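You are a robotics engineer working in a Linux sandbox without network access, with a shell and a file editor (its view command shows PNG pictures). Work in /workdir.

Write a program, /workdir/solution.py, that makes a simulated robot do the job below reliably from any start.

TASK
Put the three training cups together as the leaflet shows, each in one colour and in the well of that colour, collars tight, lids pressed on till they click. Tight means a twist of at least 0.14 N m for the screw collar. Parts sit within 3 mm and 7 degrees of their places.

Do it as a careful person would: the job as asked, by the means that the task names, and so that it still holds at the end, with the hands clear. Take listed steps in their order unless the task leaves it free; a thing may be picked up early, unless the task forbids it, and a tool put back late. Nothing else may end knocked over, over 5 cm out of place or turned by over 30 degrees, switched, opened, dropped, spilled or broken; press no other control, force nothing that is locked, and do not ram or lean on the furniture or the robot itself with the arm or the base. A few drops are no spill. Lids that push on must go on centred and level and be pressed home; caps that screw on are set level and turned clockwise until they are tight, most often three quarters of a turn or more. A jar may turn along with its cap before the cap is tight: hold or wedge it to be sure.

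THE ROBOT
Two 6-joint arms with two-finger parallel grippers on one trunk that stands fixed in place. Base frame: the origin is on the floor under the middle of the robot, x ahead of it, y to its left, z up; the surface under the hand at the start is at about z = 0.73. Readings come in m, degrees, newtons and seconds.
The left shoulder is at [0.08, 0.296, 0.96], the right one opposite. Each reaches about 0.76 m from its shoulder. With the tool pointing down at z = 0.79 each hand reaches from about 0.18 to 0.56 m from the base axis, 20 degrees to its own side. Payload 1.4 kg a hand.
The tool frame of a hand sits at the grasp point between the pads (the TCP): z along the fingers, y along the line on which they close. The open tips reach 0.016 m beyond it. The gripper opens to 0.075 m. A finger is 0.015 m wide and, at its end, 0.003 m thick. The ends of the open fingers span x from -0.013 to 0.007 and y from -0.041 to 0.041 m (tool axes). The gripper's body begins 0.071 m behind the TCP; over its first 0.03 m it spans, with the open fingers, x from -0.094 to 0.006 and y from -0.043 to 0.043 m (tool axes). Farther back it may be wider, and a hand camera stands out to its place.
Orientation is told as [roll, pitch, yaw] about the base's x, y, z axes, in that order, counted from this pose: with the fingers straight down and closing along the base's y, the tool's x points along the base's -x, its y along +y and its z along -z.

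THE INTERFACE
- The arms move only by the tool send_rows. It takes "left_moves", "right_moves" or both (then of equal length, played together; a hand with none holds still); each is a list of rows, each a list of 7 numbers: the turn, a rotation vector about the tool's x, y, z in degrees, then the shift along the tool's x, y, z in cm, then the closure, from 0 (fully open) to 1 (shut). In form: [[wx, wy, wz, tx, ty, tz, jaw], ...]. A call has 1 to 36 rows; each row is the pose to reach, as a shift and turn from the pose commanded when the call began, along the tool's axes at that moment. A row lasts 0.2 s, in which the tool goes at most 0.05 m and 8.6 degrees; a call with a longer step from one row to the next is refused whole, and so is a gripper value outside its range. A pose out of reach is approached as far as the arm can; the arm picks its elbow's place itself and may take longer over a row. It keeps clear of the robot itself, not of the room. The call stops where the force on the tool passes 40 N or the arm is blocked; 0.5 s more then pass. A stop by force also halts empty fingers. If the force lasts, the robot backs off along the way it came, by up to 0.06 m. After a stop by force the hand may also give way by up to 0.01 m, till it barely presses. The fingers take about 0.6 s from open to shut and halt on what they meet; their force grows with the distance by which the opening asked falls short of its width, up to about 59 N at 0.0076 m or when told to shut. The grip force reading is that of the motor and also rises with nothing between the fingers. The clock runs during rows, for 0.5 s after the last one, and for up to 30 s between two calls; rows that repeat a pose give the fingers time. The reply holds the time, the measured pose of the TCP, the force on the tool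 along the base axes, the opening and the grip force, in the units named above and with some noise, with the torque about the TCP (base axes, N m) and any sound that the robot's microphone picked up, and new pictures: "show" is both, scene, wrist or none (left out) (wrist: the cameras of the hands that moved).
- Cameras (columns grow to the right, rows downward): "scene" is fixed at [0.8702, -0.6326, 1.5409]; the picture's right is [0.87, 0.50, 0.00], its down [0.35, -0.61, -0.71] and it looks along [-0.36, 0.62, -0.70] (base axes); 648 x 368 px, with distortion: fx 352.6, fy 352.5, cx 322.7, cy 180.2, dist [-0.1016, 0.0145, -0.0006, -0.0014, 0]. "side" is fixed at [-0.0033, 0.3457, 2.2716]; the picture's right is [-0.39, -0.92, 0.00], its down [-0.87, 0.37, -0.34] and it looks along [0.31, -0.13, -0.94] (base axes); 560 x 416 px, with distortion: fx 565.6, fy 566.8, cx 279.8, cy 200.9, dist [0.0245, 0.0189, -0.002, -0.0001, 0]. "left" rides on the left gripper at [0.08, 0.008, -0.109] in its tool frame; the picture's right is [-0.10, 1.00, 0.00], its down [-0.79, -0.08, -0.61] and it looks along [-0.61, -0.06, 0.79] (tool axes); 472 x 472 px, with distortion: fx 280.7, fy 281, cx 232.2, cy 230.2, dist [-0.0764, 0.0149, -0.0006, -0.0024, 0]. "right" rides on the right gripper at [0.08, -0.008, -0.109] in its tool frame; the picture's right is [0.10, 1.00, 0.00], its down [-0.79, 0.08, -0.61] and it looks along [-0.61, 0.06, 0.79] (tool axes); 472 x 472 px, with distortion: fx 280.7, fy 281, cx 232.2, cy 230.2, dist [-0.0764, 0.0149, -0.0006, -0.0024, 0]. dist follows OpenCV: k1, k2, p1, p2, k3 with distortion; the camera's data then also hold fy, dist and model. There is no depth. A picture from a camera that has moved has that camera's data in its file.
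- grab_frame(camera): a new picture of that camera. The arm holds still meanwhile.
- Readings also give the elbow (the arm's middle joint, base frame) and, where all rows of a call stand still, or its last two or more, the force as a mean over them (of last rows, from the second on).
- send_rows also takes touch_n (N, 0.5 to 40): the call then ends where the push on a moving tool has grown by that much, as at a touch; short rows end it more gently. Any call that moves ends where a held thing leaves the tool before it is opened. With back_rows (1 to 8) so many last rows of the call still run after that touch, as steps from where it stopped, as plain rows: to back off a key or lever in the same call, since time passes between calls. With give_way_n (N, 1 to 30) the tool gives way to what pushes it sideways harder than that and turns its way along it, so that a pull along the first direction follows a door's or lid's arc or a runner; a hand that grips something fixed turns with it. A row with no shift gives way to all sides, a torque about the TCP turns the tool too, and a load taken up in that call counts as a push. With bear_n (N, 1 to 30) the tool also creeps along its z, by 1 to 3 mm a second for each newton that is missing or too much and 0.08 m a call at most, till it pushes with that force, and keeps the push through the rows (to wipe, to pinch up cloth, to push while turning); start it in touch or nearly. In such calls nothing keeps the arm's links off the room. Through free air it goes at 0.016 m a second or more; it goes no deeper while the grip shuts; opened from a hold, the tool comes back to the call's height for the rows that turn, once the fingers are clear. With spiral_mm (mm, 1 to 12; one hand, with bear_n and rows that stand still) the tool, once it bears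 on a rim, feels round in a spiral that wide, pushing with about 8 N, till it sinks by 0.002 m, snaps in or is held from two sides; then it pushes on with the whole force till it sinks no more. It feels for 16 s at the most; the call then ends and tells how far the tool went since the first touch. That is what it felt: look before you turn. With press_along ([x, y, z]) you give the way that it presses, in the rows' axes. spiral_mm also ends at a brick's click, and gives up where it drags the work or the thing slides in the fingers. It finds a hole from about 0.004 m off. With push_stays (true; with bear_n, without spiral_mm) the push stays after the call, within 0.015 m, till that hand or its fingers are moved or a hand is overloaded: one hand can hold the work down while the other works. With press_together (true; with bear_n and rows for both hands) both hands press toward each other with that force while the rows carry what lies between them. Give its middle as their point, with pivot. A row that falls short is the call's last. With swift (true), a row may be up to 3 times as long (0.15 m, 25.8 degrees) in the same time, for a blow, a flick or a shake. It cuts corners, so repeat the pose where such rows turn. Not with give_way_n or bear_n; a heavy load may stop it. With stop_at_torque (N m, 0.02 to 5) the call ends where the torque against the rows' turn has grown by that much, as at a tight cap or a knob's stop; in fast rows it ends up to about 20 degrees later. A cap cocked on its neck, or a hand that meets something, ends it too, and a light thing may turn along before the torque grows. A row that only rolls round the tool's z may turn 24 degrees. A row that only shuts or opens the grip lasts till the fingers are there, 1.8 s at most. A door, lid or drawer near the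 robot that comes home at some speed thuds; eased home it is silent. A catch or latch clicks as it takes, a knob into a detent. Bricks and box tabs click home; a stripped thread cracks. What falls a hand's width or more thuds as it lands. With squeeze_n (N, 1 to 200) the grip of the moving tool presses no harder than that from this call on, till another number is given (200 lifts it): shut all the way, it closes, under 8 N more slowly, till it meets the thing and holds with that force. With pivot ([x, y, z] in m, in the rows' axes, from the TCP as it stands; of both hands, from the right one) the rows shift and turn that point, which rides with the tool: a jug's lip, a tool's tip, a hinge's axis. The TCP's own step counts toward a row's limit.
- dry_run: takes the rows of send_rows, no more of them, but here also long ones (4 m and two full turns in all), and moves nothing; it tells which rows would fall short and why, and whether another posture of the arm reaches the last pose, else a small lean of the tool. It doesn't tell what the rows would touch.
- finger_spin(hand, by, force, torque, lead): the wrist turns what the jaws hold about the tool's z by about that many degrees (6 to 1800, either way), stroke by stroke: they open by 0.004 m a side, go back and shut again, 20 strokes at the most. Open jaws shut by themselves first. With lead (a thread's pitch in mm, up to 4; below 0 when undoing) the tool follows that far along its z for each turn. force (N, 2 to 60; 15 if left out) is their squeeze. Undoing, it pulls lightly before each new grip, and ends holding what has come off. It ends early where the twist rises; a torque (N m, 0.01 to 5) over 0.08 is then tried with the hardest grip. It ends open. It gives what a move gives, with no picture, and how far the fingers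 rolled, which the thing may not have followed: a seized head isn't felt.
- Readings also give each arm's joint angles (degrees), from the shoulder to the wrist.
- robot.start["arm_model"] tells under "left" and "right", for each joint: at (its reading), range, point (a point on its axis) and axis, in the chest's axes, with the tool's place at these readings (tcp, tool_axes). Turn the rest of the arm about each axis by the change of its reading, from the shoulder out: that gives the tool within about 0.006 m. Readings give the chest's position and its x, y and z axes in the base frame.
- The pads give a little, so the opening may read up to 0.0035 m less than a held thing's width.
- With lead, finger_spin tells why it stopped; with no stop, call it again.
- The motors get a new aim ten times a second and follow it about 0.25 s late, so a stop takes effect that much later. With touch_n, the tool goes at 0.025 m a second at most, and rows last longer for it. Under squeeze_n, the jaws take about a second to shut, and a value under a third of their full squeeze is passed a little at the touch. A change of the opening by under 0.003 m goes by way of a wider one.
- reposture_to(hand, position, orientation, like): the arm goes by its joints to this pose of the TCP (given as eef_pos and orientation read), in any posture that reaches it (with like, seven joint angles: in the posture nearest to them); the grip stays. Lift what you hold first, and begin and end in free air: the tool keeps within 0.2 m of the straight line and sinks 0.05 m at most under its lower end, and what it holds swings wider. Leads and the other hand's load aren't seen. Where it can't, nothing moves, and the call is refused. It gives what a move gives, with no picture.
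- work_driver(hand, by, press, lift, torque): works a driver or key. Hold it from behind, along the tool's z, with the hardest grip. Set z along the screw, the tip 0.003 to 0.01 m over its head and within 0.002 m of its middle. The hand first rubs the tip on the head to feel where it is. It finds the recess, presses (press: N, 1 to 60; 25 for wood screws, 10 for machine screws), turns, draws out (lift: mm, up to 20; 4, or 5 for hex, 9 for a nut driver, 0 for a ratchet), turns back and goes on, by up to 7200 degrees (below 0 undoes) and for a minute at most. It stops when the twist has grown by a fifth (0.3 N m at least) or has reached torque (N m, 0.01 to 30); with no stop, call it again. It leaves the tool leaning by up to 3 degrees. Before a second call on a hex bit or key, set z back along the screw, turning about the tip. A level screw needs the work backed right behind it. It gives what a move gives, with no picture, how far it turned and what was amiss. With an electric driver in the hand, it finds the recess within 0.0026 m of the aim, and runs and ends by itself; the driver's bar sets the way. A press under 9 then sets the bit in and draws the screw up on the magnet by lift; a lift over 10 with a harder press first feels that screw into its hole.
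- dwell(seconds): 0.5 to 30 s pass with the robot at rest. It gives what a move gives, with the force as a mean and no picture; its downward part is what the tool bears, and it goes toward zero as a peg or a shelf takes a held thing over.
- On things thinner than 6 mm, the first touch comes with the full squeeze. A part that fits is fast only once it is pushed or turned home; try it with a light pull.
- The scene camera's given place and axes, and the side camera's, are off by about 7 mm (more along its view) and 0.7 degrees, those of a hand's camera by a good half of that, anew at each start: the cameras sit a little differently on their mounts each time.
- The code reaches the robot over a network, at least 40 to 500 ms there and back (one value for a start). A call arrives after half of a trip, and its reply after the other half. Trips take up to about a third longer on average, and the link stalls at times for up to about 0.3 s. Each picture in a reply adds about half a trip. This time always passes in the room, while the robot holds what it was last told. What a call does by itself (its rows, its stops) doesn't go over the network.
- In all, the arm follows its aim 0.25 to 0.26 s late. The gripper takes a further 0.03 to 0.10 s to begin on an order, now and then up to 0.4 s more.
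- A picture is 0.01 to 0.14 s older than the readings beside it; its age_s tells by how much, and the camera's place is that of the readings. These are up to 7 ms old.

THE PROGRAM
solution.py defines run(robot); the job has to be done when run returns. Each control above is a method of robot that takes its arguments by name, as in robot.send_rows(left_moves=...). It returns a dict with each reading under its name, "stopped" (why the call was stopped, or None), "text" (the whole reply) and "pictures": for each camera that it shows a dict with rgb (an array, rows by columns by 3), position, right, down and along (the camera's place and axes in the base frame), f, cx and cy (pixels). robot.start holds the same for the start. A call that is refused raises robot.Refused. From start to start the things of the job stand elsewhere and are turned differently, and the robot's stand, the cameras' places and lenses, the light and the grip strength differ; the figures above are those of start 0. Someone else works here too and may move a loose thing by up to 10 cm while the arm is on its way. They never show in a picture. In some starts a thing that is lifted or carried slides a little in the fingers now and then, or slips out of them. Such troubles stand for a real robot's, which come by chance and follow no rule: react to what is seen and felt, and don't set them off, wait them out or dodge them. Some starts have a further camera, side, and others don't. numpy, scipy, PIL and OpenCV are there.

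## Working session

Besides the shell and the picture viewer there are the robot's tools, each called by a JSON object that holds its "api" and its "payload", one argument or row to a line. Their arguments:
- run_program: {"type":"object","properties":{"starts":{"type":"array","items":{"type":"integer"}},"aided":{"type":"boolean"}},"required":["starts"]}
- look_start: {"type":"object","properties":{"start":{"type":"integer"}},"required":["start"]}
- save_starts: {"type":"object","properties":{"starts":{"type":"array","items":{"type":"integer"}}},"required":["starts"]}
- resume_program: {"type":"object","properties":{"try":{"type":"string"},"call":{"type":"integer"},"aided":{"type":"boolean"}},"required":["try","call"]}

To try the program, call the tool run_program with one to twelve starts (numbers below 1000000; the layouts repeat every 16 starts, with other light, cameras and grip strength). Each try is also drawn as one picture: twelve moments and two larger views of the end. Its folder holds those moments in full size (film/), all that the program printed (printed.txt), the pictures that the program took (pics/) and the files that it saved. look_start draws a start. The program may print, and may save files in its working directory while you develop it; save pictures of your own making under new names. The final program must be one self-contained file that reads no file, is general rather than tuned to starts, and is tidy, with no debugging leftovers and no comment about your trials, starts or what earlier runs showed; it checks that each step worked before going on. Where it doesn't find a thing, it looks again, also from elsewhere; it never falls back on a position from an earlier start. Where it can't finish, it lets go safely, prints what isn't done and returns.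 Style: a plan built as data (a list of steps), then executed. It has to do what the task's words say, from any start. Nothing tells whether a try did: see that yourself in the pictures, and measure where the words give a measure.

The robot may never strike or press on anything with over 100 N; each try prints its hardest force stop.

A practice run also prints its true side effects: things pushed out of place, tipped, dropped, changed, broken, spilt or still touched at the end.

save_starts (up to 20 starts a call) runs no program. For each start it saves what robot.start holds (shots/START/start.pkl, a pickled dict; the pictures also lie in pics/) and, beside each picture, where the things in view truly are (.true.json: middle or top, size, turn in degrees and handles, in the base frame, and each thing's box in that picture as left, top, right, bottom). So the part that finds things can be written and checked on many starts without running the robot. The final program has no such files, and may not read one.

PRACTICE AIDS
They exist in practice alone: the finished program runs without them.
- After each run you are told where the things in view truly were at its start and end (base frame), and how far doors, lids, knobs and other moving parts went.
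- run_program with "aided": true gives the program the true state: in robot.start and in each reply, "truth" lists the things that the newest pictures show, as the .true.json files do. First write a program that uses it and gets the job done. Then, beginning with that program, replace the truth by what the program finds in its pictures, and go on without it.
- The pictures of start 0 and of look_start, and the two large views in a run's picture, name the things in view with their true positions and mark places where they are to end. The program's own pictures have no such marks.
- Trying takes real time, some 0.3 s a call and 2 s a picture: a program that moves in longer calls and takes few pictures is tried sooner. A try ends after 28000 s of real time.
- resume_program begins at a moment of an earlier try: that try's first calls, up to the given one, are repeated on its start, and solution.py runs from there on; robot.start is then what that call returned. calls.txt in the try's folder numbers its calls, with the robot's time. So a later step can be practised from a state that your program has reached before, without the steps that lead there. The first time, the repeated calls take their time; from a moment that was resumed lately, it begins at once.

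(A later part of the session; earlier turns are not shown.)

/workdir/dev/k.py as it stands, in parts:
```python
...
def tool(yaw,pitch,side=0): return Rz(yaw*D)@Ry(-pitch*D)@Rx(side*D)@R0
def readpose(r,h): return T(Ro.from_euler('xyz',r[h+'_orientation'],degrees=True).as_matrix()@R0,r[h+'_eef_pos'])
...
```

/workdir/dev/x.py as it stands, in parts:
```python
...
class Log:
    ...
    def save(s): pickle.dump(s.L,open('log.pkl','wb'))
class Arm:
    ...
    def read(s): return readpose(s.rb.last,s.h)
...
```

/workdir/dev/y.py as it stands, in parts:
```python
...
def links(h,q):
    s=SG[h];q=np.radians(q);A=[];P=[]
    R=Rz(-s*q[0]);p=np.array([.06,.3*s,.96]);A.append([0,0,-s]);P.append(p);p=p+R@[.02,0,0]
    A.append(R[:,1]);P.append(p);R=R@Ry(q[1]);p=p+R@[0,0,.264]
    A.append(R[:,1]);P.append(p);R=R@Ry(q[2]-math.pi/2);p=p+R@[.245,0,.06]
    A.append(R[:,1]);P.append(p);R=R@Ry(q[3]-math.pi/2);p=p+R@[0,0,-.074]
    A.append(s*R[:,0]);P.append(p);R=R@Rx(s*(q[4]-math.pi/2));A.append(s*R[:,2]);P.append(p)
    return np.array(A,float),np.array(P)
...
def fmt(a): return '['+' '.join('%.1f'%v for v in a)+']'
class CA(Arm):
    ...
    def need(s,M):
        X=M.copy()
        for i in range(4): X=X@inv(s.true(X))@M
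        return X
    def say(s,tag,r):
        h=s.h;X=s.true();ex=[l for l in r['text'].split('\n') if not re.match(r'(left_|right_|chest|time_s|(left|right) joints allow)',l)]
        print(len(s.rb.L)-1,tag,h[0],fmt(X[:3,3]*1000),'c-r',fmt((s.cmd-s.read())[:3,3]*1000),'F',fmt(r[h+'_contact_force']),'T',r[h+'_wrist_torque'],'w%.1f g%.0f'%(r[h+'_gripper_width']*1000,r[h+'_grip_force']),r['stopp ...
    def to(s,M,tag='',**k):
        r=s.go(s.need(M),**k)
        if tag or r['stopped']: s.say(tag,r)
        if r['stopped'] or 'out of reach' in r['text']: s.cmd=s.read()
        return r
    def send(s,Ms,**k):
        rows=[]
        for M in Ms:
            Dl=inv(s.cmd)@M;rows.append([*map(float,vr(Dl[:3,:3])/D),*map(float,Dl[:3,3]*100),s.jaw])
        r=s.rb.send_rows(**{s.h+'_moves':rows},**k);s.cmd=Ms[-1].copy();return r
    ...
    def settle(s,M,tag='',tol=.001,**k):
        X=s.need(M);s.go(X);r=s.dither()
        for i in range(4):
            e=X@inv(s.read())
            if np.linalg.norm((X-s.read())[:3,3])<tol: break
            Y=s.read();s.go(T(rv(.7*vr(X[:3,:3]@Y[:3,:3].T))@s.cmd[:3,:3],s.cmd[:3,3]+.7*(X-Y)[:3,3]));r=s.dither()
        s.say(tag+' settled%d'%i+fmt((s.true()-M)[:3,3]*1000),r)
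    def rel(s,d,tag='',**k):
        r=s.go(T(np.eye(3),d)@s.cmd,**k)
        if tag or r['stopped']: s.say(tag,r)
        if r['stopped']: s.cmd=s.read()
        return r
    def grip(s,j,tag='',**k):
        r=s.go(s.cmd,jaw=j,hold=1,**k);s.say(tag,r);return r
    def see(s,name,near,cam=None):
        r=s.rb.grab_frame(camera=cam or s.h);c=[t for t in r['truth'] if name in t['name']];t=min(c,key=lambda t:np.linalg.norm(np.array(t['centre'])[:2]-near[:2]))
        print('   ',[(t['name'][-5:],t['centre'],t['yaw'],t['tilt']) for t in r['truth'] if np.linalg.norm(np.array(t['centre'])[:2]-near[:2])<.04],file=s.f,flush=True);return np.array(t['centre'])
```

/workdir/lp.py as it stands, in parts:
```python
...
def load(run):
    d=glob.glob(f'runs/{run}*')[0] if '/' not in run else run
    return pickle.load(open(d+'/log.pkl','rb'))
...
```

```bash
cd /workdir
cat >> dev/y.py <<'E'
KJ=np.array([80,80,80,10,5,5.])
def jac(h,X):
    A,P=links(h,ik(h,X)[0]);return np.c_[np.cross(A,X[:3,3]-P),A]
def loaded(h,X,F,Tq=(0,0,0)):
    q=ik(h,X)[0];return fk(h,q+np.degrees(jac(h,X)@np.r_[F,Tq]/KJ))@inv(fk(h,q))@X
def wrench(h,C,X):
    return np.linalg.solve(jac(h,X),KJ*np.radians(ik(h,C)[0]-ik(h,X)[0]))
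def lastcmd(h,chain):
    M=None
    for run,n in chain:
        L=pickle.load(open(f'/workdir/runs/{run}/log.pkl','rb'))
        if M is None: M=readpose(L[0][2],h)
        for name,k,r in L[1:n+1]:
            if name=='send_rows' and h+'_moves' in k:
                w=np.array(k[h+'_moves'][-1]);M=M@T(rv(w[:3]*D),w[3:6]/100)
                if r['stopped']: M=readpose(r,h)
    return M
E
cat > solution.py <<'E'
import sys,os
sys.path.insert(0,'/workdir/dev')
from y import *
def run(robot):
    rb=Log(robot);f=open('out.txt','w')
    try:
        L=CA(rb,'left',0,f);R=CA(rb,'right',0,f);R.jaw=1;L.jaw=0;h='right'
        R.cmd=lastcmd(h,[('008_start0',88)])
        W=np.array([.455,-.055,.748])
        R.rel([0,0,-.018],'down',v=.004);R.see('collar',W)
        def at(yaw,z,F): return loaded(h,R.need(T(tool(yaw,pitch),[*W[:2],z])),[0,0,-F])
        z=.857;pitch=10;y0=32;
        for k in range(7):
            F=10 if k<3 else 20
            R.grip(1,'grip',squeeze_n=50)
            r=R.send([at(y0,z,F*i/6) for i in (1,2,3,4,5,6,6,6)]);R.say('press',r)
            y=y0
            while y>-35:
                n=10 if k<3 else 4
                r=R.send([at(y-5*min(i,n),z,F) for i in range(1,n+3)]);y-=5*n;z-=n*5/360*.003
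                w=wrench(h,R.cmd,R.read());R.say('turn %d W'%y+fmt(w[:3])+str(np.round(w[3:],3)),r)
                if k>=3 or y<=-35: R.see('collar',W)
            R.send([at(y,z,F*i/6) for i in (5,4,3,2,1,0,0)]);R.grip(0,'open');R.see('collar',W)
            y0=110;pitch=25
            R.to(T(tool(y0,pitch),[*W[:2],z+.004]));R.settle(T(tool(y0,pitch),[*W[:2],z]))
            if k==4: break
    finally: rb.save()
E
```

```text
(no output)
```

{"api": "resume_program", "payload": {
  "try": "008_start0",
  "call": 139,
  "aided": true
}}

```text
start 0: the program ran to its end; ended at 430 s after 97 calls; force stops 0; side effects: none; picture: runs/012_start0/film.png
truly, at the start (base frame, m): training cup middle [0.405, 0.454, 0.79], turned -77.0 degrees; handle ring middle [0.656, -0.068, 0.764], turned -144.0 degrees; drinking spout middle [0.367, -0.252, 0.749], turned 122.0 degrees; training cup middle [0.343, 0.296, 0.779], turned 71.0 degrees; handle ring middle [0.578, 0.271, 0.77], turned -17.0 degrees; drinking spout middle [0.346, -0.11, 0.749], turned -109.0 degrees; training cup middle [0.532, 0.405, 0.79], turned 134.0 degrees; handle ring middle [0.342, 0.166, 0.759], turned -153.0 degrees; drinking spout middle [0.379, -0.382, 0.754], turned -5.0 degrees; screw collar middle [0.688, -0.251, 0.75], turned -44.0 degrees; cup lid middle [0.595, -0.383, 0.758], turned 44.0 degrees; screw collar middle [0.685, -0.344, 0.751], turned -126.0 degrees; cup lid middle [0.558, -0.097, 0.758], turned 89.0 degrees; screw collar middle [0.484, -0.358, 0.753], turned 65.0 degrees; cup lid middle [0.515, -0.182, 0.758], turned -132.0 degrees; cup holder middle [0.455, 0.04, 0.754], turned -90.0 degrees
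truly, at the end (base frame, m): training cup middle [0.405, 0.454, 0.79], turned -77.0 degrees; handle ring middle [0.661, -0.074, 0.752], turned -174.0 degrees; drinking spout middle [0.454, -0.056, 0.859], turned 125.0 degrees; training cup middle [0.343, 0.296, 0.779], turned 71.0 degrees; handle ring middle [0.604, 0.263, 0.756], turned -17.0 degrees; drinking spout middle [0.346, -0.11, 0.749], turned -109.0 degrees; training cup middle [0.454, -0.056, 0.797], turned 71.0 degrees; handle ring middle [0.454, -0.057, 0.802], turned -101.0 degrees; drinking spout middle [0.378, -0.382, 0.754], turned -5.0 degrees; screw collar middle [0.688, -0.251, 0.75], turned -44.0 degrees; cup lid middle [0.595, -0.383, 0.758], turned 44.0 degrees; screw collar middle [0.685, -0.344, 0.751], turned -126.0 degrees; cup lid middle [0.558, -0.097, 0.758], turned 89.0 degrees; screw collar middle [0.454, -0.056, 0.846], turned 105.0 degrees; cup lid middle [0.515, -0.182, 0.758], turned -132.0 degrees; cup holder middle [0.455, 0.04, 0.754], turned -90.0 degrees
```

```bash
cd /workdir; cat runs/012_start0/out.txt | sed "s/np.float64//g; s/'//g; s/(spout[^)]*), //; s/c-r \[[^]]*\]//; s/0\.4/.4/g; s/0\.0/.0/g" | cut -c1-200
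```

```text
1 down r [455.6 -55.8 860.2]  F [1.2 1.1 1.2] T [-.01, .02, .01] w51.8 g16 
    [(g cup, [.455, -.056, 0.798], 84.0, 1), ( ring, [.456, -.056, 0.803], -88.0, 1), (ollar, [.455, -.056, 0.852], 105.0, 1)]
3 grip r [454.7 -56.3 858.1]  F [-0.2 -0.1 1.6] T [.02, .04, -.03] w51.3 g46 
4 press r [454.4 -56.1 856.1]  F [-0.8 -0.6 9.0] T [.07, 0.12, .05] w51.3 g45 
5 turn -18 W[-2.7 -2.2 -10.5][ 0.549 -0.67  -.096] r [455.1 -55.5 856.1]  F [2.0 0.9 10.2] T [0.15, .07, .04] w51.3 g46 
6 turn -68 W[1.9 0.9 -9.0][-0.256  0.527 -.038] r [455.0 -55.9 855.0]  F [1.3 1.0 9.1] T [.07, 0.11, -.03] w51.3 g45 
    [(g cup, [.454, -.056, 0.797], 8.0, 0), ( ring, [.455, -.056, 0.802], -92.0, 0), (ollar, [.454, -.056, 0.851], 6.0, 0)]
9 open r [455.2 -54.7 855.7]  F [1.0 0.6 -0.8] T [.01, -.02, .01] w75.1 g0 
    [(g cup, [.455, -.056, 0.797], 8.0, 0), ( ring, [.455, -.056, 0.802], -92.0, 0), (ollar, [.455, -.056, 0.851], 5.0, 0)]
13  settled0[-0.6 0.1 0.6] r [454.4 -54.9 856.8]  F [-0.5 -0.1 -0.8] T [.0, .04, .03] w75.1 g0 
14 grip r [454.9 -55.0 857.0]  F [0.8 .0 0.6] T [.0, .0, -.01] w50.9 g46 
15 press r [455.0 -56.5 854.2]  F [.0 1.6 10.6] T [-.03, 0.16, -.02] w50.9 g46 
16 turn 60 W[-4.7 -2.4 -1.4][ 0.677 -1.119 -0.252] r [454.9 -55.2 854.2]  F [2.8 0.6 1.4] T [-.07, 0.15, .04] w50.9 g46 
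17 turn 10 W[1.9 2.5 -8.4][-0.618  0.65  -0.159] r [455.1 -55.7 853.6]  F [1.2 0.9 8.9] T [-.09, 0.13, .03] w50.9 g46 
18 turn -40 W[1.0 2.2 -8.8][-0.511  0.379 -0.217] r [454.8 -56.0 853.1]  F [-0.5 -0.7 7.2] T [.0, -.06, .03] w50.9 g47 
    [(g cup, [.454, -.056, 0.797], 78.0, 0), ( ring, [.455, -.056, 0.802], -94.0, 0), (ollar, [.454, -.056, 0.849], -144.0, 0)]
21 open r [456.3 -55.9 855.5]  F [0.9 .4 -0.1] T [-.03, .02, .02] w74.7 g0 
    [(g cup, [.454, -.056, 0.797], 78.0, 0), ( ring, [.455, -.056, 0.802], -94.0, 0), (ollar, [.454, -.056, 0.849], -144.0, 0)]
27  settled1[-0.7 -0.2 -0.3] r [454.3 -55.2 854.6]  F [-0.2 .4 0.3] T [-.02, .0, -.02] w74.7 g0 
28 grip r [454.9 -55.0 854.3]  F [-0.5 0.7 -0.3] T [.03, -.01, -.01] w50.7 g47 
29 press r [455.0 -56.7 851.9]  F [-.4 0.6 9.0] T [0.16, .09, .01] w50.7 g46 
30 turn 60 W[-4.4 -2.2 -9.9][ 0.599 -1.022 -0.245] r [455.2 -55.9 852.0]  F [0.3 1.9 8.8] T [-.01, .05, .05] w50.7 g46 
31 turn 10 W[2.8 2.6 -7.8][-0.704  0.941 -0.163] r [454.9 -55.7 851.2]  F [-.4 0.2 8.5] T [-.05, .05, .04] w50.7 g46 
32 turn -40 W[5.0 5.8 -7.3][-1.353  1.511 -0.535] r [454.8 -56.7 850.8]  F [0.6 -2.2 7.4] T [-.09, -.05, .04] w50.7 g46 
    [(g cup, [.454, -.056, 0.797], 76.0, 0), ( ring, [.455, -.057, 0.802], -96.0, 0), (ollar, [.454, -.057, 0.848], 66.0, 0)]
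35 open r [456.4 -56.0 853.4]  F [1.1 0.7 .0] T [-.02, .01, .04] w75.0 g0 
    [(g cup, [.454, -.056, 0.797], 76.0, 0), ( ring, [.455, -.057, 0.802], -97.0, 0), (ollar, [.454, -.056, 0.848], 66.0, 0)]
47  settled3[1.0 0.1 1.7] r [456.0 -54.9 855.4]  F [-1.1 -0.1 -0.3] T [.01, .02, .0] w75.0 g0 
48 grip r [455.8 -54.6 855.3]  F [-.4 .0 -0.8] T [.02, .04, -.01] w51.4 g47 
49 press r [454.4 -58.6 850.3]  F [-2.1 1.8 18.6] T [.08, 0.14, .03] w51.4 g47 
50 turn 90 W[-5.2 -4.2 -20.6][ 1.115 -1.305 -0.372] r [453.9 -58.9 849.8]  F [1.1 2.0 19.5] T [-.05, 0.2, .09] w51.4 g46 
    [(g cup, [.455, -.057, 0.797], 76.0, 0), ( ring, [.454, -.057, 0.802], -97.0, 0), (ollar, [.454, -.057, 0.848], 46.0, 1)]
52 turn 70 W[-6.6 -4.4 -20.9][ 1.231 -1.668 -0.349] r [453.1 -59.5 849.4]  F [1.2 2.8 19.9] T [-.08, 0.28, .04] w51.4 g47 
    [(g cup, [.454, -.057, 0.797], 75.0, 1), ( ring, [.454, -.057, 0.802], -97.0, 1), (ollar, [.454, -.057, 0.848], 26.0, 1)]
54 turn 50 W[.4 -0.3 -19.1][ .043  0.13  -.012] r [452.2 -59.3 848.8]  F [1.9 2.1 18.7] T [-0.11, 0.31, .01] w51.4 g46 
    [(g cup, [.454, -.057, 0.797], 75.0, 1), ( ring, [.454, -.057, 0.802], -97.0, 1), (ollar, [.453, -.057, 0.848], 6.0, 1)]
56 turn 30 W[1.4 1.1 -18.3][-0.311  .47  -.057] r [452.1 -58.6 848.0]  F [1.7 1.6 18.6] T [-0.13, 0.17, .04] w51.4 g47 
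    [(g cup, [.454, -.057, 0.797], 75.0, 1), ( ring, [.454, -.057, 0.802], -97.0, 1), (ollar, [.454, -.057, 0.847], -14.0, 1)]
58 turn 10 W[2.5 2.5 -18.1][-0.617  0.816 -0.197] r [452.9 -57.1 849.1]  F [0.7 0.2 18.0] T [-0.12, 0.1, .03] w51.4 g46 
    [(g cup, [.454, -.057, 0.797], 75.0, 1), ( ring, [.454, -.057, 0.802], -98.0, 1), (ollar, [.454, -.057, 0.847], -33.0, 1)]
60 turn -10 W[-0.1 1.0 -18.7][-0.234  0.138 -0.167] r [453.0 -56.7 849.1]  F [0.2 .0 18.2] T [-0.17, .06, .0] w51.4 g46 
    [(g cup, [.454, -.057, 0.797], 74.0, 0), ( ring, [.454, -.057, 0.802], -98.0, 0), (ollar, [.454, -.057, 0.847], -54.0, 0)]
62 turn -30 W[6.8 7.4 -16.9][-1.717  2.038 -0.705] r [452.7 -57.2 849.0]  F [0.9 -0.7 18.3] T [-0.26, .07, .05] w51.4 g47 
    [(g cup, [.454, -.057, 0.797], 74.0, 1), ( ring, [.454, -.057, 0.802], -98.0, 1), (ollar, [.454, -.057, 0.847], -73.0, 1)]
64 turn -50 W[2.8 4.5 -17.9][-1.037  0.903 -.41 ] r [453.0 -56.4 848.9]  F [0.3 -1.0 19.2] T [-0.11, 0.13, .04] w51.4 g47 
    [(g cup, [.454, -.057, 0.797], 74.0, 0), ( ring, [.454, -.057, 0.802], -98.0, 0), (ollar, [.454, -.057, 0.847], -94.0, 1)]
67 open r [454.8 -55.5 854.7]  F [-1.1 -1.6 -0.1] T [-.03, .01, .03] w74.8 g0 
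    [(g cup, [.455, -.055, 0.797], 74.0, 0), ( ring, [.454, -.056, 0.802], -98.0, 0), (ollar, [.455, -.055, 0.847], -95.0, 0)]
73  settled1[-0.5 0.3 -0.3] r [454.5 -54.7 852.1]  F [-0.8 -0.9 0.1] T [-.01, .02, .01] w74.8 g0 
74 grip r [454.4 -54.9 852.5]  F [-0.2 -0.3 0.7] T [.01, -.01, -.03] w51.6 g46 
75 press r [454.3 -59.2 847.3]  F [-1.8 2.0 18.4] T [-.04, 0.19, .01] w51.6 g46 
76 turn 90 W[-1.5 -2.7 -19.6][ 0.639 -0.399 -0.113] r [452.5 -59.6 847.4]  F [1.5 2.5 19.5] T [-.07, 0.29, .06] w51.6 g46 
    [(g cup, [.454, -.057, 0.797], 73.0, 1), ( ring, [.453, -.058, 0.803], -99.0, 1), (ollar, [.453, -.058, 0.847], -114.0, 2)]
78 turn 70 W[-4.7 -3.7 -20.2][ 0.985 -1.186 -0.221] r [451.5 -59.7 847.0]  F [1.6 3.0 19.5] T [-0.1, 0.29, .01] w51.6 g45 
    [(g cup, [.453, -.057, 0.797], 73.0, 2), ( ring, [.453, -.058, 0.803], -10.0, 2), (ollar, [.452, -.058, 0.847], -135.0, 2)]
80 turn 50 W[-1.1 -1.0 -19.2][ 0.232 -0.255 -.056] r [450.8 -58.7 846.6]  F [1.8 1.8 18.2] T [-.04, 0.27, .02] w51.6 g46 
    [(g cup, [.453, -.057, 0.797], 72.0, 2), ( ring, [.453, -.057, 0.803], -10.0, 2), (ollar, [.452, -.057, 0.847], -155.0, 2)]
82 turn 30 W[-3.7 -1.9 -19.1][ .455 -0.835 -.095] r [451.5 -57.2 846.1]  F [1.4 1.7 17.9] T [.08, 0.27, .04] w51.6 g46 
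    [(g cup, [.454, -.057, 0.797], 72.0, 1), ( ring, [.454, -.057, 0.802], -10.0, 1), (ollar, [.453, -.057, 0.846], -174.0, 1)]
84 turn 10 W[-3.3 -1.2 -18.9][ 0.257 -0.674 -.08 ] r [452.3 -56.2 846.3]  F [1.0 -.4 18.8] T [.04, .08, .03] w51.3 g45 
    [(g cup, [.454, -.056, 0.797], 72.0, 0), ( ring, [.454, -.057, 0.802], -101.0, 0), (ollar, [.454, -.056, 0.846], 166.0, 0)]
86 turn -10 W[0.7 2.5 -17.8][-0.614  .451 -0.266] r [452.4 -56.2 845.9]  F [0.6 -1.3 18.2] T [.0, .02, .03] w51.3 g46 
    [(g cup, [.454, -.057, 0.797], 71.0, 0), ( ring, [.454, -.057, 0.802], -101.0, 0), (ollar, [.454, -.057, 0.846], 146.0, 0)]
88 turn -30 W[4.3 5.8 -16.9][-1.366  1.403 -.494] r [452.6 -56.0 845.8]  F [0.2 -1.3 16.8] T [-.04, -.03, .04] w51.3 g46 
    [(g cup, [.454, -.056, 0.797], 71.0, 0), ( ring, [.454, -.057, 0.802], -101.0, 0), (ollar, [.454, -.056, 0.846], 126.0, 0)]
90 turn -50 W[-0.8 2.3 -18.3][-0.51  -.005 -0.16 ] r [453.2 -55.3 845.9]  F [-0.1 -1.3 17.2] T [.07, -0.17, .0] w51.4 g46 
    [(g cup, [.454, -.056, 0.797], 71.0, 0), ( ring, [.454, -.056, 0.802], -102.0, 0), (ollar, [.454, -.056, 0.845], 105.0, 0)]
93 open r [453.7 -55.5 851.2]  F [-0.6 -0.9 0.3] T [.0, .02, -.02] w74.7 g0 
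    [(g cup, [.454, -.056, 0.797], 71.0, 0), ( ring, [.454, -.057, 0.802], -101.0, 0), (ollar, [.454, -.056, 0.846], 105.0, 0)]
97  settled0[-0.8 -0.1 -0.3] r [454.2 -55.1 850.7]  F [-1.6 -1.0 -0.6] T [-.01, -.02, -.01] w74.7 g0 
```

```bash
cd /workdir; cat > solution.py <<'E'
import sys,os
sys.path.insert(0,'/workdir/dev')
from y import *
def run(robot):
    rb=Log(robot);f=open('out.txt','w')
    try:
        L=CA(rb,'left',0,f);R=CA(rb,'right',0,f);R.jaw=0;L.jaw=0;h='right'
        R.cmd=lastcmd(h,[('008_start0',88),('012_start0',97)])
        W=np.array([.4545,-.0555,.748])
        def at(yaw,z,F): return loaded(h,R.need(T(tool(yaw,pitch),[*W[:2],z])),[0,0,-F])
        z=.852;pitch=25;y0=110;
        for k in range(2):
            F=20
            R.grip(1,'grip',squeeze_n=50)
            r=R.send([at(y0,z,F*i/6) for i in (1,2,3,4,5,6,6,6)]);R.say('press',r)
            y=y0
            while y>-35:
                n=3
                r=R.send([at(y-4*min(i,n),z,F) for i in range(1,n+3)]);y-=4*n;z-=n*4/360*.003
                R.say('turn %d dq'%y+fmt(ik(h,R.cmd)[0]-ik(h,R.read())[0]),r)
                R.see('collar',W)
            R.send([at(y,z,F*i/6) for i in (5,4,3,2,1,0,0)]);R.grip(0,'open');R.see('collar',W)
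            R.to(T(tool(y0,pitch),[*W[:2],z+.004]));R.settle(T(tool(y0,pitch),[*W[:2],z]))
    finally: rb.save()
E
cat > sq.sh <<'E'
#!/bin/bash
sed -E "s/np.float64//g; s/'//g; s/\(spout[^)]*\), //; s/c-r \[[^]]*\]//; s/([[ -])0\./\1./g; s/\.0,/,/g" $1 | sed -z 's/ *\n    \[/ [/g' | cut -c1-${2:-260}
E
chmod +x sq.sh
```

```text
(no output)
```

{"api": "resume_program", "payload": {
  "try": "012_start0",
  "call": 236,
  "aided": true
}}

```text
start 0: the program ran to its end; ended at 543 s after 78 calls; force stops 0; side effects: none; picture: runs/013_start0/film.png
truly, at the start (base frame, m): training cup middle [0.405, 0.454, 0.79], turned -77.0 degrees; handle ring middle [0.656, -0.068, 0.764], turned -144.0 degrees; drinking spout middle [0.367, -0.252, 0.749], turned 122.0 degrees; training cup middle [0.343, 0.296, 0.779], turned 71.0 degrees; handle ring middle [0.578, 0.271, 0.77], turned -17.0 degrees; drinking spout middle [0.346, -0.11, 0.749], turned -109.0 degrees; training cup middle [0.532, 0.405, 0.79], turned 134.0 degrees; handle ring middle [0.342, 0.166, 0.759], turned -153.0 degrees; drinking spout middle [0.379, -0.382, 0.754], turned -5.0 degrees; screw collar middle [0.688, -0.251, 0.75], turned -44.0 degrees; cup lid middle [0.595, -0.383, 0.758], turned 44.0 degrees; screw collar middle [0.685, -0.344, 0.751], turned -126.0 degrees; cup lid middle [0.558, -0.097, 0.758], turned 89.0 degrees; screw collar middle [0.484, -0.358, 0.753], turned 65.0 degrees; cup lid middle [0.515, -0.182, 0.758], turned -132.0 degrees; cup holder middle [0.455, 0.04, 0.754], turned -90.0 degrees
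truly, at the end (base frame, m): training cup middle [0.405, 0.454, 0.79], turned -77.0 degrees; handle ring middle [0.66, -0.074, 0.752], turned -173.0 degrees; drinking spout middle [0.454, -0.056, 0.859], turned -119.0 degrees; training cup middle [0.343, 0.296, 0.779], turned 71.0 degrees; handle ring middle [0.604, 0.263, 0.756], turned -17.0 degrees; drinking spout middle [0.346, -0.11, 0.749], turned -109.0 degrees; training cup middle [0.454, -0.056, 0.797], turned -171.0 degrees; handle ring middle [0.454, -0.056, 0.802], turned 81.0 degrees; drinking spout middle [0.378, -0.382, 0.754], turned -5.0 degrees; screw collar middle [0.688, -0.251, 0.75], turned -44.0 degrees; cup lid middle [0.595, -0.383, 0.758], turned 44.0 degrees; screw collar middle [0.685, -0.344, 0.751], turned -126.0 degrees; cup lid middle [0.558, -0.097, 0.758], turned 89.0 degrees; screw collar middle [0.454, -0.056, 0.845], turned 163.0 degrees; cup lid middle [0.515, -0.182, 0.758], turned -132.0 degrees; cup holder middle [0.455, 0.039, 0.754], turned -90.0 degrees
```

```bash
cd /workdir; ./sq.sh runs/013_start0/out.txt | sed -E 's/, \[[^]]*\],/,/g; s/\(g cup|\( ring|\(ollar//g'
```

```text
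1 grip r [455.3 -54.4 851.9]  F [-.7 .7 .2] T [.01, .02, -.01] w51.6 g46 
2 press r [454.2 -58.1 847.1]  F [.0 2.0 18.8] T [-.04, .08, .0] w51.3 g45 
3 turn 98 dq[-.7 5.9 3.8 3.0 5.2 .3] r [453.2 -58.2 847.2]  F [.8 1.1 19.1] T [-.07, .22, .08] w51.3 g46 [, 69, 1), , -103, 1), , 96, 1)]
5 turn 86 dq[-.5 5.8 4.0 4.2 5.0 .2] r [452.9 -58.7 847.0]  F [.9 3.2 19.6] T [-.1, .25, .04] w51.3 g45 [, 69, 1), , -103, 1), , 83, 1)]
7 turn 74 dq[-.5 5.8 4.2 5.2 4.2 .1] r [452.3 -58.7 846.9]  F [1.5 2.9 20.5] T [-.11, .29, .05] w51.3 g46 [, 69, 1), , -103, 1), , 71, 2)]
9 turn 62 dq[-.3 5.7 4.5 6.1 3.6 -.1] r [452.6 -58.4 846.6]  F [1.1 1.9 18.0] T [-.06, .26, .05] w51.3 g46 [, 69, 1), , -103, 1), , 59, 1)]
11 turn 50 dq[-.2 5.9 4.1 7.7 3.3 .5] r [453.2 -57.1 846.4]  F [1.8 2.2 18.1] T [.05, .27, .12] w51.3 g46 [, 68, 1), , -104, 1), , 47, 1)]
13 turn 38 dq[-.1 5.6 4.4 8.0 2.2 .6] r [454.0 -56.6 846.2]  F [2.1 1.2 17.1] T [.01, .24, .11] w51.3 g46 [, 58, 0), , -114, 0), , 35, 0)]
15 turn 26 dq[-.0 5.8 4.1 8.4 1.1 .8] r [453.7 -56.9 845.8]  F [3.3 2.1 17.8] T [-.02, .19, .11] w51.3 g46 [, 47, 0), , -126, 0), , 24, 0)]
17 turn 14 dq[.1 6.0 3.8 8.8 .0 1.1] r [454.5 -56.7 846.2]  F [1.1 1.2 18.1] T [-.05, .16, .11] w51.3 g46 [, 35, 0), , -137, 0), , 12, 0)]
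19 turn 2 dq[.1 6.2 3.4 8.7 -1.1 1.1] r [454.4 -56.7 846.3]  F [1.2 .5 17.3] T [-.21, .17, .12] w51.3 g45 [, 23, 0), , -149, 0), , , 0)]
21 turn -10 dq[.1 6.0 3.8 7.4 -2.3 1.1] r [454.1 -56.3 846.4]  F [1.9 .0 18.1] T [-.23, .17, .07] w51.3 g46 [, 11, 0), , -161, 0), , -12, 0)]
23 turn -22 dq[.3 6.2 3.4 6.5 -2.9 1.3] r [453.8 -56.7 846.4]  F [2.5 -1.0 19.3] T [-.19, .22, .14] w51.2 g46 [, , 1), , -173, 1), , -24, 1)]
25 turn -34 dq[.5 6.2 3.3 5.0 -3.7 1.1] r [453.8 -57.2 846.6]  F [1.8 -1.6 17.3] T [-.14, .21, .1] w51.2 g46 [, -13, 0), , 175, 0), , -36, 1)]
27 turn -46 dq[.6 6.3 3.0 3.5 -3.8 1.2] r [453.0 -56.8 846.5]  F [1.2 -1.6 18.2] T [-.09, .25, .12] w51.2 g45 [, -25, 0), , 163, 0), , -49, 0)]
30 open r [455.9 -56.5 851.2]  F [.7 -.1 .2] T [-.01, , .01] w74.9 g0 [, -26, 0), , 162, 0), , -50, 0)]
36  settled1[.6 -.2 -.0] r [455.1 -55.7 850.7]  F [.0 .5 .5] T [, -.02, -.04] w74.9 g0 
37 grip r [455.3 -56.0 850.9]  F [-1.4 -.2 .5] T [.03, -.05, .02] w51.4 g46 
38 press r [454.0 -58.9 846.0]  F [.0 2.6 19.5] T [-.14, .08, .01] w51.4 g46 
39 turn 98 dq[-.5 6.0 3.7 2.9 5.3 .8] r [453.8 -59.7 846.1]  F [.8 2.6 18.1] T [-.01, .32, .09] w51.4 g45 [, -29, 1), , -137, 1), , -53, 1)]
41 turn 86 dq[-.4 6.0 3.9 4.0 4.9 .9] r [452.8 -60.1 846.1]  F [2.2 2.0 18.7] T [-.08, .29, .11] w51.4 g46 [, -41, 1), , -149, 1), , -66, 1)]
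43 turn 74 dq[-.4 6.1 3.9 5.2 4.1 .6] r [452.0 -60.5 845.9]  F [.2 1.0 19.3] T [-.09, .32, .16] w51.4 g46 [, -53, 1), , -161, 1), , -78, 1)]
45 turn 62 dq[-.3 5.8 4.4 5.8 3.7 .9] r [452.0 -59.8 845.4]  F [.9 2.1 18.7] T [-.02, .34, .15] w51.4 g46 [, -65, 1), , -173, 1), , -89, 1)]
47 turn 50 dq[-.1 6.1 3.8 7.4 3.1 .6] r [452.2 -59.0 845.2]  F [2.3 1.2 17.5] T [-.03, .28, .1] w51.7 g46 [, -77, 0), , 175, 0), , -101, 0)]
49 turn 38 dq[-.0 5.9 4.2 7.6 2.3 .8] r [452.2 -58.5 845.0]  F [1.7 1.6 18.5] T [, .15, .12] w51.7 g46 [, -88, 0), , 164, 0), , -113, 0)]
51 turn 26 dq[.1 6.0 4.2 7.9 1.3 1.0] r [452.7 -58.0 845.5]  F [.7 1.0 19.3] T [-.07, .16, .14] w51.7 g46 [, -100, 0), , 152, 0), , -125, 0)]
53 turn 14 dq[.0 6.0 4.0 8.1 -.1 1.0] r [453.1 -57.4 845.5]  F [.1 -.6 17.1] T [-.08, -.03, .11] w51.7 g47 [, -112, 0), , 140, 0), , -137, 0)]
55 turn 2 dq[-.0 6.1 3.7 7.9 -1.2 1.1] r [452.7 -56.8 845.5]  F [.1 .0 17.5] T [-.14, .04, .12] w51.7 g47 [, -123, 0), , 129, 0), , -148, 0)]
57 turn -10 dq[.2 6.1 3.7 7.2 -2.1 1.3] r [453.2 -56.9 845.2]  F [1.2 .1 18.6] T [-.19, .08, .09] w51.7 g47 [, -135, 0), , 117, 0), , -160, 0)]
59 turn -22 dq[.2 6.1 3.7 5.8 -2.8 1.4] r [452.3 -56.5 845.7]  F [.5 .0 18.3] T [-.19, .12, .1] w51.7 g46 [, -147, 0), , 105, 0), , -172, 0)]
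61 turn -34 dq[.4 6.3 3.5 4.8 -3.3 1.6] r [452.8 -56.5 846.0]  F [2.8 -.4 19.5] T [-.25, .19, .11] w51.7 g46 [, -159, 1), , 93, 1), , 176, 1)]
63 turn -46 dq[.4 6.2 3.3 3.1 -3.8 1.0] r [452.3 -56.3 845.7]  F [.1 -.2 18.9] T [-.16, .14, .08] w51.7 g46 [, -172, 0), , 80, 0), , 163, 0)]
66 open r [454.9 -56.7 850.7]  F [.0 -.1 -.2] T [, , .01] w74.6 g0 [, -171, 0), , 81, 0), , 163, 0)]
78  settled3[-1.3 -.5 -.3] r [453.2 -56.0 849.1]  F [-.6 -.2 -.5] T [.02, .03, -.01] w74.6 g0 
```

```bash
cd /workdir
cat > solution.py <<'E'
import sys,os
sys.path.insert(0,'/workdir/dev')
from y import *
def run(robot):
    rb=Log(robot);f=open('out.txt','w')
    try:
        L=CA(rb,'left',0,f);R=CA(rb,'right',0,f);R.jaw=0;L.jaw=0;h='right'
        R.cmd=lastcmd(h,[('008_start0',88),('012_start0',97),('013_start0',27+3)])
        W=np.array([.4545,-.0555,.748])
        def at(yaw,z,F): return loaded(h,R.need(T(tool(yaw,pitch),[*W[:2],z])),F)
        z=.855;pitch=20;y0=70
        R.rel([0,0,.005])
        for F in ([0,0,-26],[0,0,-34],[0,4,-33],[0,8,-32]):
            F=np.array(F,float)
            R.to(T(tool(y0,pitch),[*W[:2],z+.002]));R.settle(T(tool(y0,pitch),[*W[:2],z]))
            R.grip(1,'grip',squeeze_n=200)
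            r=R.send([at(y0,z,F*i/8) for i in (1,2,3,4,5,6,7,8,8,8)]);R.say('press',r)
            y=y0
            while y>-10:
                n=4
                r=R.send([at(y-4*min(i,n),z,F) for i in range(1,n+3)]);y-=4*n
                if r['stopped']: R.say('stop',r);return
                R.say('turn %d dq'%y+fmt(ik(h,R.cmd)[0]-ik(h,R.read())[0])+str([rb.dwell(seconds=.5)[h+'_wrist_torque'][2] for i in range(3)]),r)
                R.see('collar',W)
            R.send([at(y,z,F*i/8) for i in (7,6,5,4,3,2,1,0,0)]);R.grip(0,'open');R.see('collar',W)
    finally: rb.save()
E
```

```text
(no output)
```

{"api": "resume_program", "payload": {
  "try": "013_start0",
  "call": 266,
  "aided": true
}}

```text
start 0: the program ran to its end; ended at 691 s after 149 calls; force stops 0; side effects: none; picture: runs/014_start0/film.png
truly, at the start (base frame, m): training cup middle [0.405, 0.454, 0.79], turned -77.0 degrees; handle ring middle [0.656, -0.068, 0.764], turned -144.0 degrees; drinking spout middle [0.367, -0.252, 0.749], turned 122.0 degrees; training cup middle [0.343, 0.296, 0.779], turned 71.0 degrees; handle ring middle [0.578, 0.271, 0.77], turned -17.0 degrees; drinking spout middle [0.346, -0.11, 0.749], turned -109.0 degrees; training cup middle [0.532, 0.405, 0.79], turned 134.0 degrees; handle ring middle [0.342, 0.166, 0.759], turned -153.0 degrees; drinking spout middle [0.379, -0.382, 0.754], turned -5.0 degrees; screw collar middle [0.688, -0.251, 0.75], turned -44.0 degrees; cup lid middle [0.595, -0.383, 0.758], turned 44.0 degrees; screw collar middle [0.685, -0.344, 0.751], turned -126.0 degrees; cup lid middle [0.558, -0.097, 0.758], turned 89.0 degrees; screw collar middle [0.484, -0.358, 0.753], turned 65.0 degrees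; cup lid middle [0.515, -0.182, 0.758], turned -132.0 degrees; cup holder middle [0.455, 0.04, 0.754], turned -90.0 degrees
truly, at the end (base frame, m): training cup middle [0.405, 0.454, 0.79], turned -77.0 degrees; handle ring middle [0.66, -0.074, 0.752], turned -173.0 degrees; drinking spout middle [0.452, -0.056, 0.859], turned 70.0 degrees; training cup middle [0.343, 0.296, 0.779], turned 71.0 degrees; handle ring middle [0.604, 0.263, 0.756], turned -17.0 degrees; drinking spout middle [0.346, -0.11, 0.749], turned -109.0 degrees; training cup middle [0.453, -0.056, 0.797], turned 19.0 degrees; handle ring middle [0.453, -0.056, 0.802], turned -153.0 degrees; drinking spout middle [0.377, -0.382, 0.754], turned -4.0 degrees; screw collar middle [0.688, -0.251, 0.75], turned -44.0 degrees; cup lid middle [0.595, -0.383, 0.758], turned 44.0 degrees; screw collar middle [0.685, -0.344, 0.75], turned -127.0 degrees; cup lid middle [0.558, -0.097, 0.758], turned 89.0 degrees; screw collar middle [0.453, -0.056, 0.845], turned -8.0 degrees; cup lid middle [0.515, -0.182, 0.758], turned -132.0 degrees; cup holder middle [0.454, 0.04, 0.754], turned -91.0 degrees
```

```bash
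cd /workdir; ./sq.sh runs/014_start0/out.txt 330| sed -E 's/, \[[^]]*\],/,/g; s/\(g cup|\( ring|\(ollar//g'
```

```text
12  settled3[.8 -.1 .1] r [455.3 -55.6 855.1]  F [1.2 .6 .5] T [.02, -.01, .01] w74.9 g0 
13 grip r [454.9 -55.9 854.9]  F [-1.0 -.4 -.7] T [.02, -.03, .01] w51.5 g59 
14 press r [450.6 -59.5 847.2]  F [.4 .7 23.4] T [.19, .18, .03] w51.5 g59 
18 turn 54 dq[-.1 7.7 4.8 6.4 3.6 1.1][.13, .08, .03] r [450.4 -60.0 847.0]  F [1.4 1.7 22.6] T [.14, .35, .16] w51.5 g59 [, -41, 1), , 147, 1), , -65, 1)]
23 turn 38 dq[-.1 7.5 5.0 7.0 2.4 1.1][.11, .09, .05] r [451.3 -59.8 846.8]  F [1.7 1.3 22.5] T [-.11, .22, .13] w51.5 g58 [, -56, 0), , 132, 0), , -81, 0)]
28 turn 22 dq[-.1 7.6 4.9 7.4 1.1 1.0][.1, .01, .05] r [451.4 -59.6 846.8]  F [2.7 2.1 22.6] T [-.06, .24, .15] w51.5 g58 [, -72, 0), , 116, 0), , -97, 0)]
33 turn 6 dq[.0 7.6 4.7 7.4 .4 1.2][.06, .08, .07] r [451.6 -59.4 846.7]  F [.1 -.7 22.9] T [-.14, .04, .09] w51.5 g60 [, -87, 0), , 101, 0), , -112, 0)]
38 turn -10 dq[-.1 7.7 4.6 6.7 -.7 1.3][.07, .04, .07] r [451.1 -58.6 846.7]  F [-.5 .1 22.9] T [-.13, .1, .17] w51.5 g59 [, -103, 0), , 85, 0), , -128, 0)]
41 open r [456.0 -56.8 854.3]  F [1.2 .7 -.1] T [-.02, -.02, .01] w74.7 g0 [, -104, 0), , 84, 0), , -129, 0)]
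47  settled1[.6 .4 -.2] r [455.1 -55.1 854.8]  F [.2 .5 .6] T [-.02, .02, .01] w74.7 g0 
48 grip r [455.2 -55.2 854.8]  F [-.5 .8 -.5] T [.02, .03, -.03] w51.2 g59 
49 press r [450.1 -60.8 841.6]  F [2.9 2.5 28.1] T [.14, .44, .05] w51.2 g58 
53 turn 54 dq[-.2 9.6 6.2 8.8 4.4 1.2][.12, .11, .09] r [450.1 -60.6 841.3]  F [1.7 2.0 29.2] T [.14, .36, .23] w51.2 g59 [, -119, 0), , 69, 0), , -144, 0)]
58 turn 38 dq[-.2 9.6 6.2 9.7 2.9 .9][.14, .11, .07] r [450.0 -60.5 841.1]  F [3.0 2.8 28.0] T [.09, .34, .25] w51.2 g59 [, -134, 0), , 54, 0), , -160, 0)]
63 turn 22 dq[-.1 9.6 6.2 10.0 1.5 1.0][.12, .06, .06] r [450.4 -60.9 841.1]  F [1.9 2.5 27.8] T [.01, .18, .19] w51.2 g58 [, -150, 0), , 38, 0), , -176, 0)]
68 turn 6 dq[-.1 9.6 6.0 10.0 .0 1.3][.05, .06, .06] r [451.0 -60.7 840.7]  F [.5 1.6 28.5] T [-.08, .1, .15] w50.7 g58 [, -165, 0), , 23, 0), , 169, 0)]
73 turn -10 dq[-.1 9.6 5.8 9.2 -1.3 1.4][.12, .1, .05] r [450.7 -60.2 840.9]  F [1.7 .9 28.9] T [-.23, .06, .14] w50.7 g59 [, 180, 0), , 8, 0), , 153, 0)]
76 open r [455.4 -56.4 854.4]  F [.0 1.2 -.1] T [, -.05, .02] w74.9 g0 [, 178, 0), , 6, 0), , 152, 0)]
84  settled2[-.3 .1 -.7] r [454.2 -55.4 854.3]  F [-.6 .9 -.1] T [-.01, .02, .0] w74.9 g0 
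85 grip r [454.2 -55.3 854.3]  F [.4 -.3 -.1] T [-.03, -.01, .03] w50.9 g59 
86 press r [447.1 -55.9 841.6]  F [1.6 -1.7 28.1] T [-.18, .15, .0] w50.9 g59 
90 turn 54 dq[.8 9.0 5.7 5.6 -.9 2.0][.12, .05, .09] r [447.4 -55.9 841.3]  F [3.2 -.4 27.8] T [-.33, .16, .18] w50.9 g59 [, 163, 0), , -8, 0), , 137, 0)]
95 turn 38 dq[.8 9.1 5.5 6.7 -2.1 2.3][.1, .1, .08] r [447.1 -55.5 841.2]  F [2.3 -2.3 28.8] T [-.3, .08, .13] w50.9 g59 [, 148, 0), , -24, 0), , 121, 0)]
100 turn 22 dq[.8 9.1 5.5 7.0 -3.4 2.7][.08, .14, .07] r [447.7 -54.8 841.0]  F [1.5 -2.2 27.0] T [-.43, , .14] w50.9 g59 [, 132, 0), , -39, 0), , 106, 0)]
105 turn 6 dq[.9 8.9 5.9 6.6 -4.7 3.1][.1, .07, .08] r [449.1 -54.5 841.3]  F [1.9 -2.0 28.5] T [-.55, -.18, .16] w50.9 g59 [, 117, 0), , -55, 0), , 90, 0)]
110 turn -10 dq[1.1 8.9 5.7 5.7 -6.0 3.2][.13, .12, .1] r [449.4 -55.1 841.2]  F [1.5 -3.3 27.8] T [-.66, -.03, .23] w50.9 g59 [, 101, 0), , -71, 0), , 74, 0)]
113 open r [454.8 -55.4 854.4]  F [.2 -.2 -.1] T [-.02, , .01] w75.0 g0 [, 98, 0), , -74, 0), , 71, 0)]
119  settled1[-.4 .1 -.7] r [454.1 -55.4 854.3]  F [-.9 .1 -.2] T [, -.01, .02] w75.0 g0 
120 grip r [454.1 -55.1 854.5]  F [-.5 -.4 .8] T [-.01, .02, -.02] w51.7 g58 
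121 press r [448.0 -52.0 843.8]  F [2.8 -5.1 26.4] T [-.4, .1, .02] w51.7 g59 
125 turn 54 dq[2.0 8.9 4.6 3.6 -5.9 3.9][.14, .13, .1] r [448.2 -51.8 842.9]  F [3.3 -6.4 26.3] T [-.51, -.28, .17] w51.7 g59 [, 84, 0), , -88, 0), , 57, 0)]
130 turn 38 dq[2.1 8.6 5.1 3.9 -7.0 4.6][.1, .1, .12] r [448.2 -51.6 842.2]  F [1.5 -6.0 27.1] T [-.62, -.53, .2] w51.7 g59 [, 68, 0), , -104, 0), , 41, 0)]
135 turn 22 dq[2.0 8.7 4.7 4.5 -8.5 5.2][.15, .13, .12] r [448.4 -51.5 842.1]  F [1.2 -6.0 26.9] T [-.84, -.49, .23] w51.7 g58 [, 53, 0), , -119, 0), , 25, 0)]
140 turn 6 dq[2.1 8.6 4.9 3.8 -9.9 5.0][.2, .14, .14] r [447.8 -51.5 841.8]  F [1.8 -6.9 27.1] T [-.95, -.22, .23] w51.7 g59 [, 37, 0), , -135, 0), , 9, 0)]
145 turn -10 dq[2.5 8.7 4.8 2.7 -10.4 4.6][.12, .12, .06] r [447.7 -50.8 842.4]  F [5.2 -6.8 27.8] T [-.88, .03, .2] w51.7 g59 [, 20, 0), , -152, 0), , -8, 0)]
148 open r [453.7 -55.0 854.0]  F [-.1 .5 -.4] T [.04, .02, .04] w75.0 g0 [, 19, 0), , -153, 0), , -8, 0)]
```

```bash
cd /workdir
cat > t10.py <<'E'
import sys;sys.path.insert(0,'dev')
from y import *
np.set_printoptions(precision=0,suppress=True,linewidth=150)
# S=right holds collar, cup down axis d ; H=left
for x in (.33,.40):
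 for z in (.92,.98):
  for roll in (0,45,90):
    p=25
    # cup frame: z up along cup axis = -y ; x axis = "outward" dir of grasp
    Rc=Ry(roll*D)@Rz(90*D)@Ry(-90*D)
    S=T(Rc@tool(0,p),[x,-.05,z])
    for ph in (0,25):
        Rh=Ry(roll*D)@Rz(-90*D)@Ry(-90*D)@tool(0,ph)
        H=T(Rh,[x,.055,z])
        print(x,z,roll,ph,'S',*ik('right',S),'H',*ik('left',H),S[:3,2].round(2)*100,H[:3,2]*100)
E
python3 t10.py
```

```text
0.33 0.92 0 0 S [  17.   63.  133. -165.   30.   55.] 0.25995434159304853 H [ 16.  23. 151. -85.  16.  -0.] 0.18727872604733742 [ 0. 91. 42.] [   0. -100.   -0.]
0.33 0.92 0 25 S [  17.   63.  133. -165.   30.   55.] 0.25995434159304853 H [  16.   64.  133. -167.   29.   56.] 0.2606828433561593 [ 0. 91. 42.] [  0. -91.  42.]
0.33 0.92 45 0 S [  18.   55.  148. -141.   40.   70.] 0.20044151399136792 H [ 15.  30. 144. -84.  15.  45.] 0.2174092090076944 [30. 91. 30.] [   0. -100.   -0.]
0.33 0.92 45 25 S [  18.   55.  148. -141.   40.   70.] 0.20044151399136792 H [  17.   55.  148. -142.   39.   71.] 0.19978569449000802 [30. 91. 30.] [ 30. -91.  30.]
0.33 0.92 90 0 S [  19.   36.  157. -103.   44.   90.] 0.16377692845359024 H [ 14.  39. 140. -89.  14.  90.] 0.23316896642913706 [42. 91. -0.] [  -0. -100.   -0.]
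0.33 0.92 90 25 S [  19.   36.  157. -103.   44.   90.] 0.16377692845359024 H [  18.   36.  157. -104.   43.   90.] 0.16227329268198443 [42. 91. -0.] [ 42. -91.  -0.]
0.33 0.98 0 0 S [  17.   48.  140. -156.   30.   55.] 0.23486268817647002 H [ 16.   7. 149. -66.  16.  -0.] 0.1978719819224381 [ 0. 91. 42.] [   0. -100.   -0.]
0.33 0.98 0 25 S [  17.   48.  140. -156.   30.   55.] 0.23486268817647002 H [  16.   48.  140. -158.   29.   56.] 0.23541815841786523 [ 0. 91. 42.] [  0. -91.  42.]
0.33 0.98 45 0 S [  18.   35.  153. -126.   40.   70.] 0.179555195159356 H [ 15.  15. 143. -68.  15.  45.] 0.22315978124656854 [30. 91. 30.] [   0. -100.   -0.]
0.33 0.98 45 25 S [  18.   35.  153. -126.   40.   70.] 0.179555195159356 H [  17.   36.  153. -128.   39.   71.] 0.17859050640857438 [30. 91. 30.] [ 30. -91.  30.]
0.33 0.98 90 0 S [ 19.  15. 158. -83.  44.  90.] 0.16007149119594163 H [ 14.  24. 141. -75.  14.  90.] 0.2305813672126004 [42. 91. -0.] [  -0. -100.   -0.]
0.33 0.98 90 25 S [ 19.  15. 158. -83.  44.  90.] 0.16007149119594163 H [ 18.  15. 158. -83.  43.  90.] 0.1585327143458188 [42. 91. -0.] [ 42. -91.  -0.]
0.4 0.92 0 0 S [  13.   66.  115. -155.   28.   61.] 0.32659932626476257 H [ 13.  31. 135. -76.  13.  -0.] 0.25502089897116953 [ 0. 91. 42.] [   0. -100.   -0.]
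0.4 0.92 0 25 S [  13.   66.  115. -155.   28.   61.] 0.32659932626476257 H [  13.   66.  115. -156.   28.   62.] 0.32733662519771556 [ 0. 91. 42.] [  0. -91.  42.]
0.4 0.92 45 0 S [  14.   55.  132. -127.   36.   73.] 0.26383643926507616 H [ 12.  37. 127. -74.  12.  45.] 0.2855040450908301 [30. 91. 30.] [   0. -100.   -0.]
0.4 0.92 45 25 S [  14.   55.  132. -127.   36.   73.] 0.26383643926507616 H [  13.   55.  132. -128.   36.   74.] 0.26334114972812067 [30. 91. 30.] [ 30. -91.  30.]
0.4 0.92 90 0 S [ 15.  39. 141. -90.  40.  90.] 0.2294509179901475 H [ 12.  45. 123. -78.  12.  90.] 0.30065448867343536 [42. 91. -0.] [  -0. -100.   -0.]
0.4 0.92 90 25 S [ 15.  39. 141. -90.  40.  90.] 0.2294509179901475 H [ 14.  39. 141. -90.  39.  90.] 0.2282455294873485 [42. 91. -0.] [ 42. -91.  -0.]
0.4 0.98 0 0 S [  13.   53.  121. -147.   28.   61.] 0.30636710997216804 H [ 13.  19. 133. -61.  13.  -0.] 0.26289857152914214 [ 0. 91. 42.] [   0. -100.   -0.]
0.4 0.98 0 25 S [  13.   53.  121. -147.   28.   61.] 0.30636710997216804 H [  13.   53.  121. -149.   28.   62.] 0.3070044899130247 [ 0. 91. 42.] [  0. -91.  42.]
0.4 0.98 45 0 S [  14.   40.  136. -117.   36.   73.] 0.24769975542082678 H [ 12.  26. 125. -61.  12.  45.] 0.2899070257304775 [30. 91. 30.] [   0. -100.   -0.]
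0.4 0.98 45 25 S [  14.   40.  136. -117.   36.   73.] 0.24769975542082678 H [  13.   40.  137. -118.   36.   74.] 0.24701187001613858 [30. 91. 30.] [ 30. -91.  30.]
0.4 0.98 90 0 S [ 15.  24. 142. -75.  40.  90.] 0.22682090681090533 H [ 12.  33. 123. -66.  12.  90.] 0.29865217487820994 [42. 91. -0.] [  -0. -100.   -0.]
0.4 0.98 90 25 S [ 15.  24. 142. -75.  40.  90.] 0.22682090681090533 H [ 14.  23. 142. -75.  39.  90.] 0.22560146659753805 [42. 91. -0.] [ 42. -91.  -0.]
```

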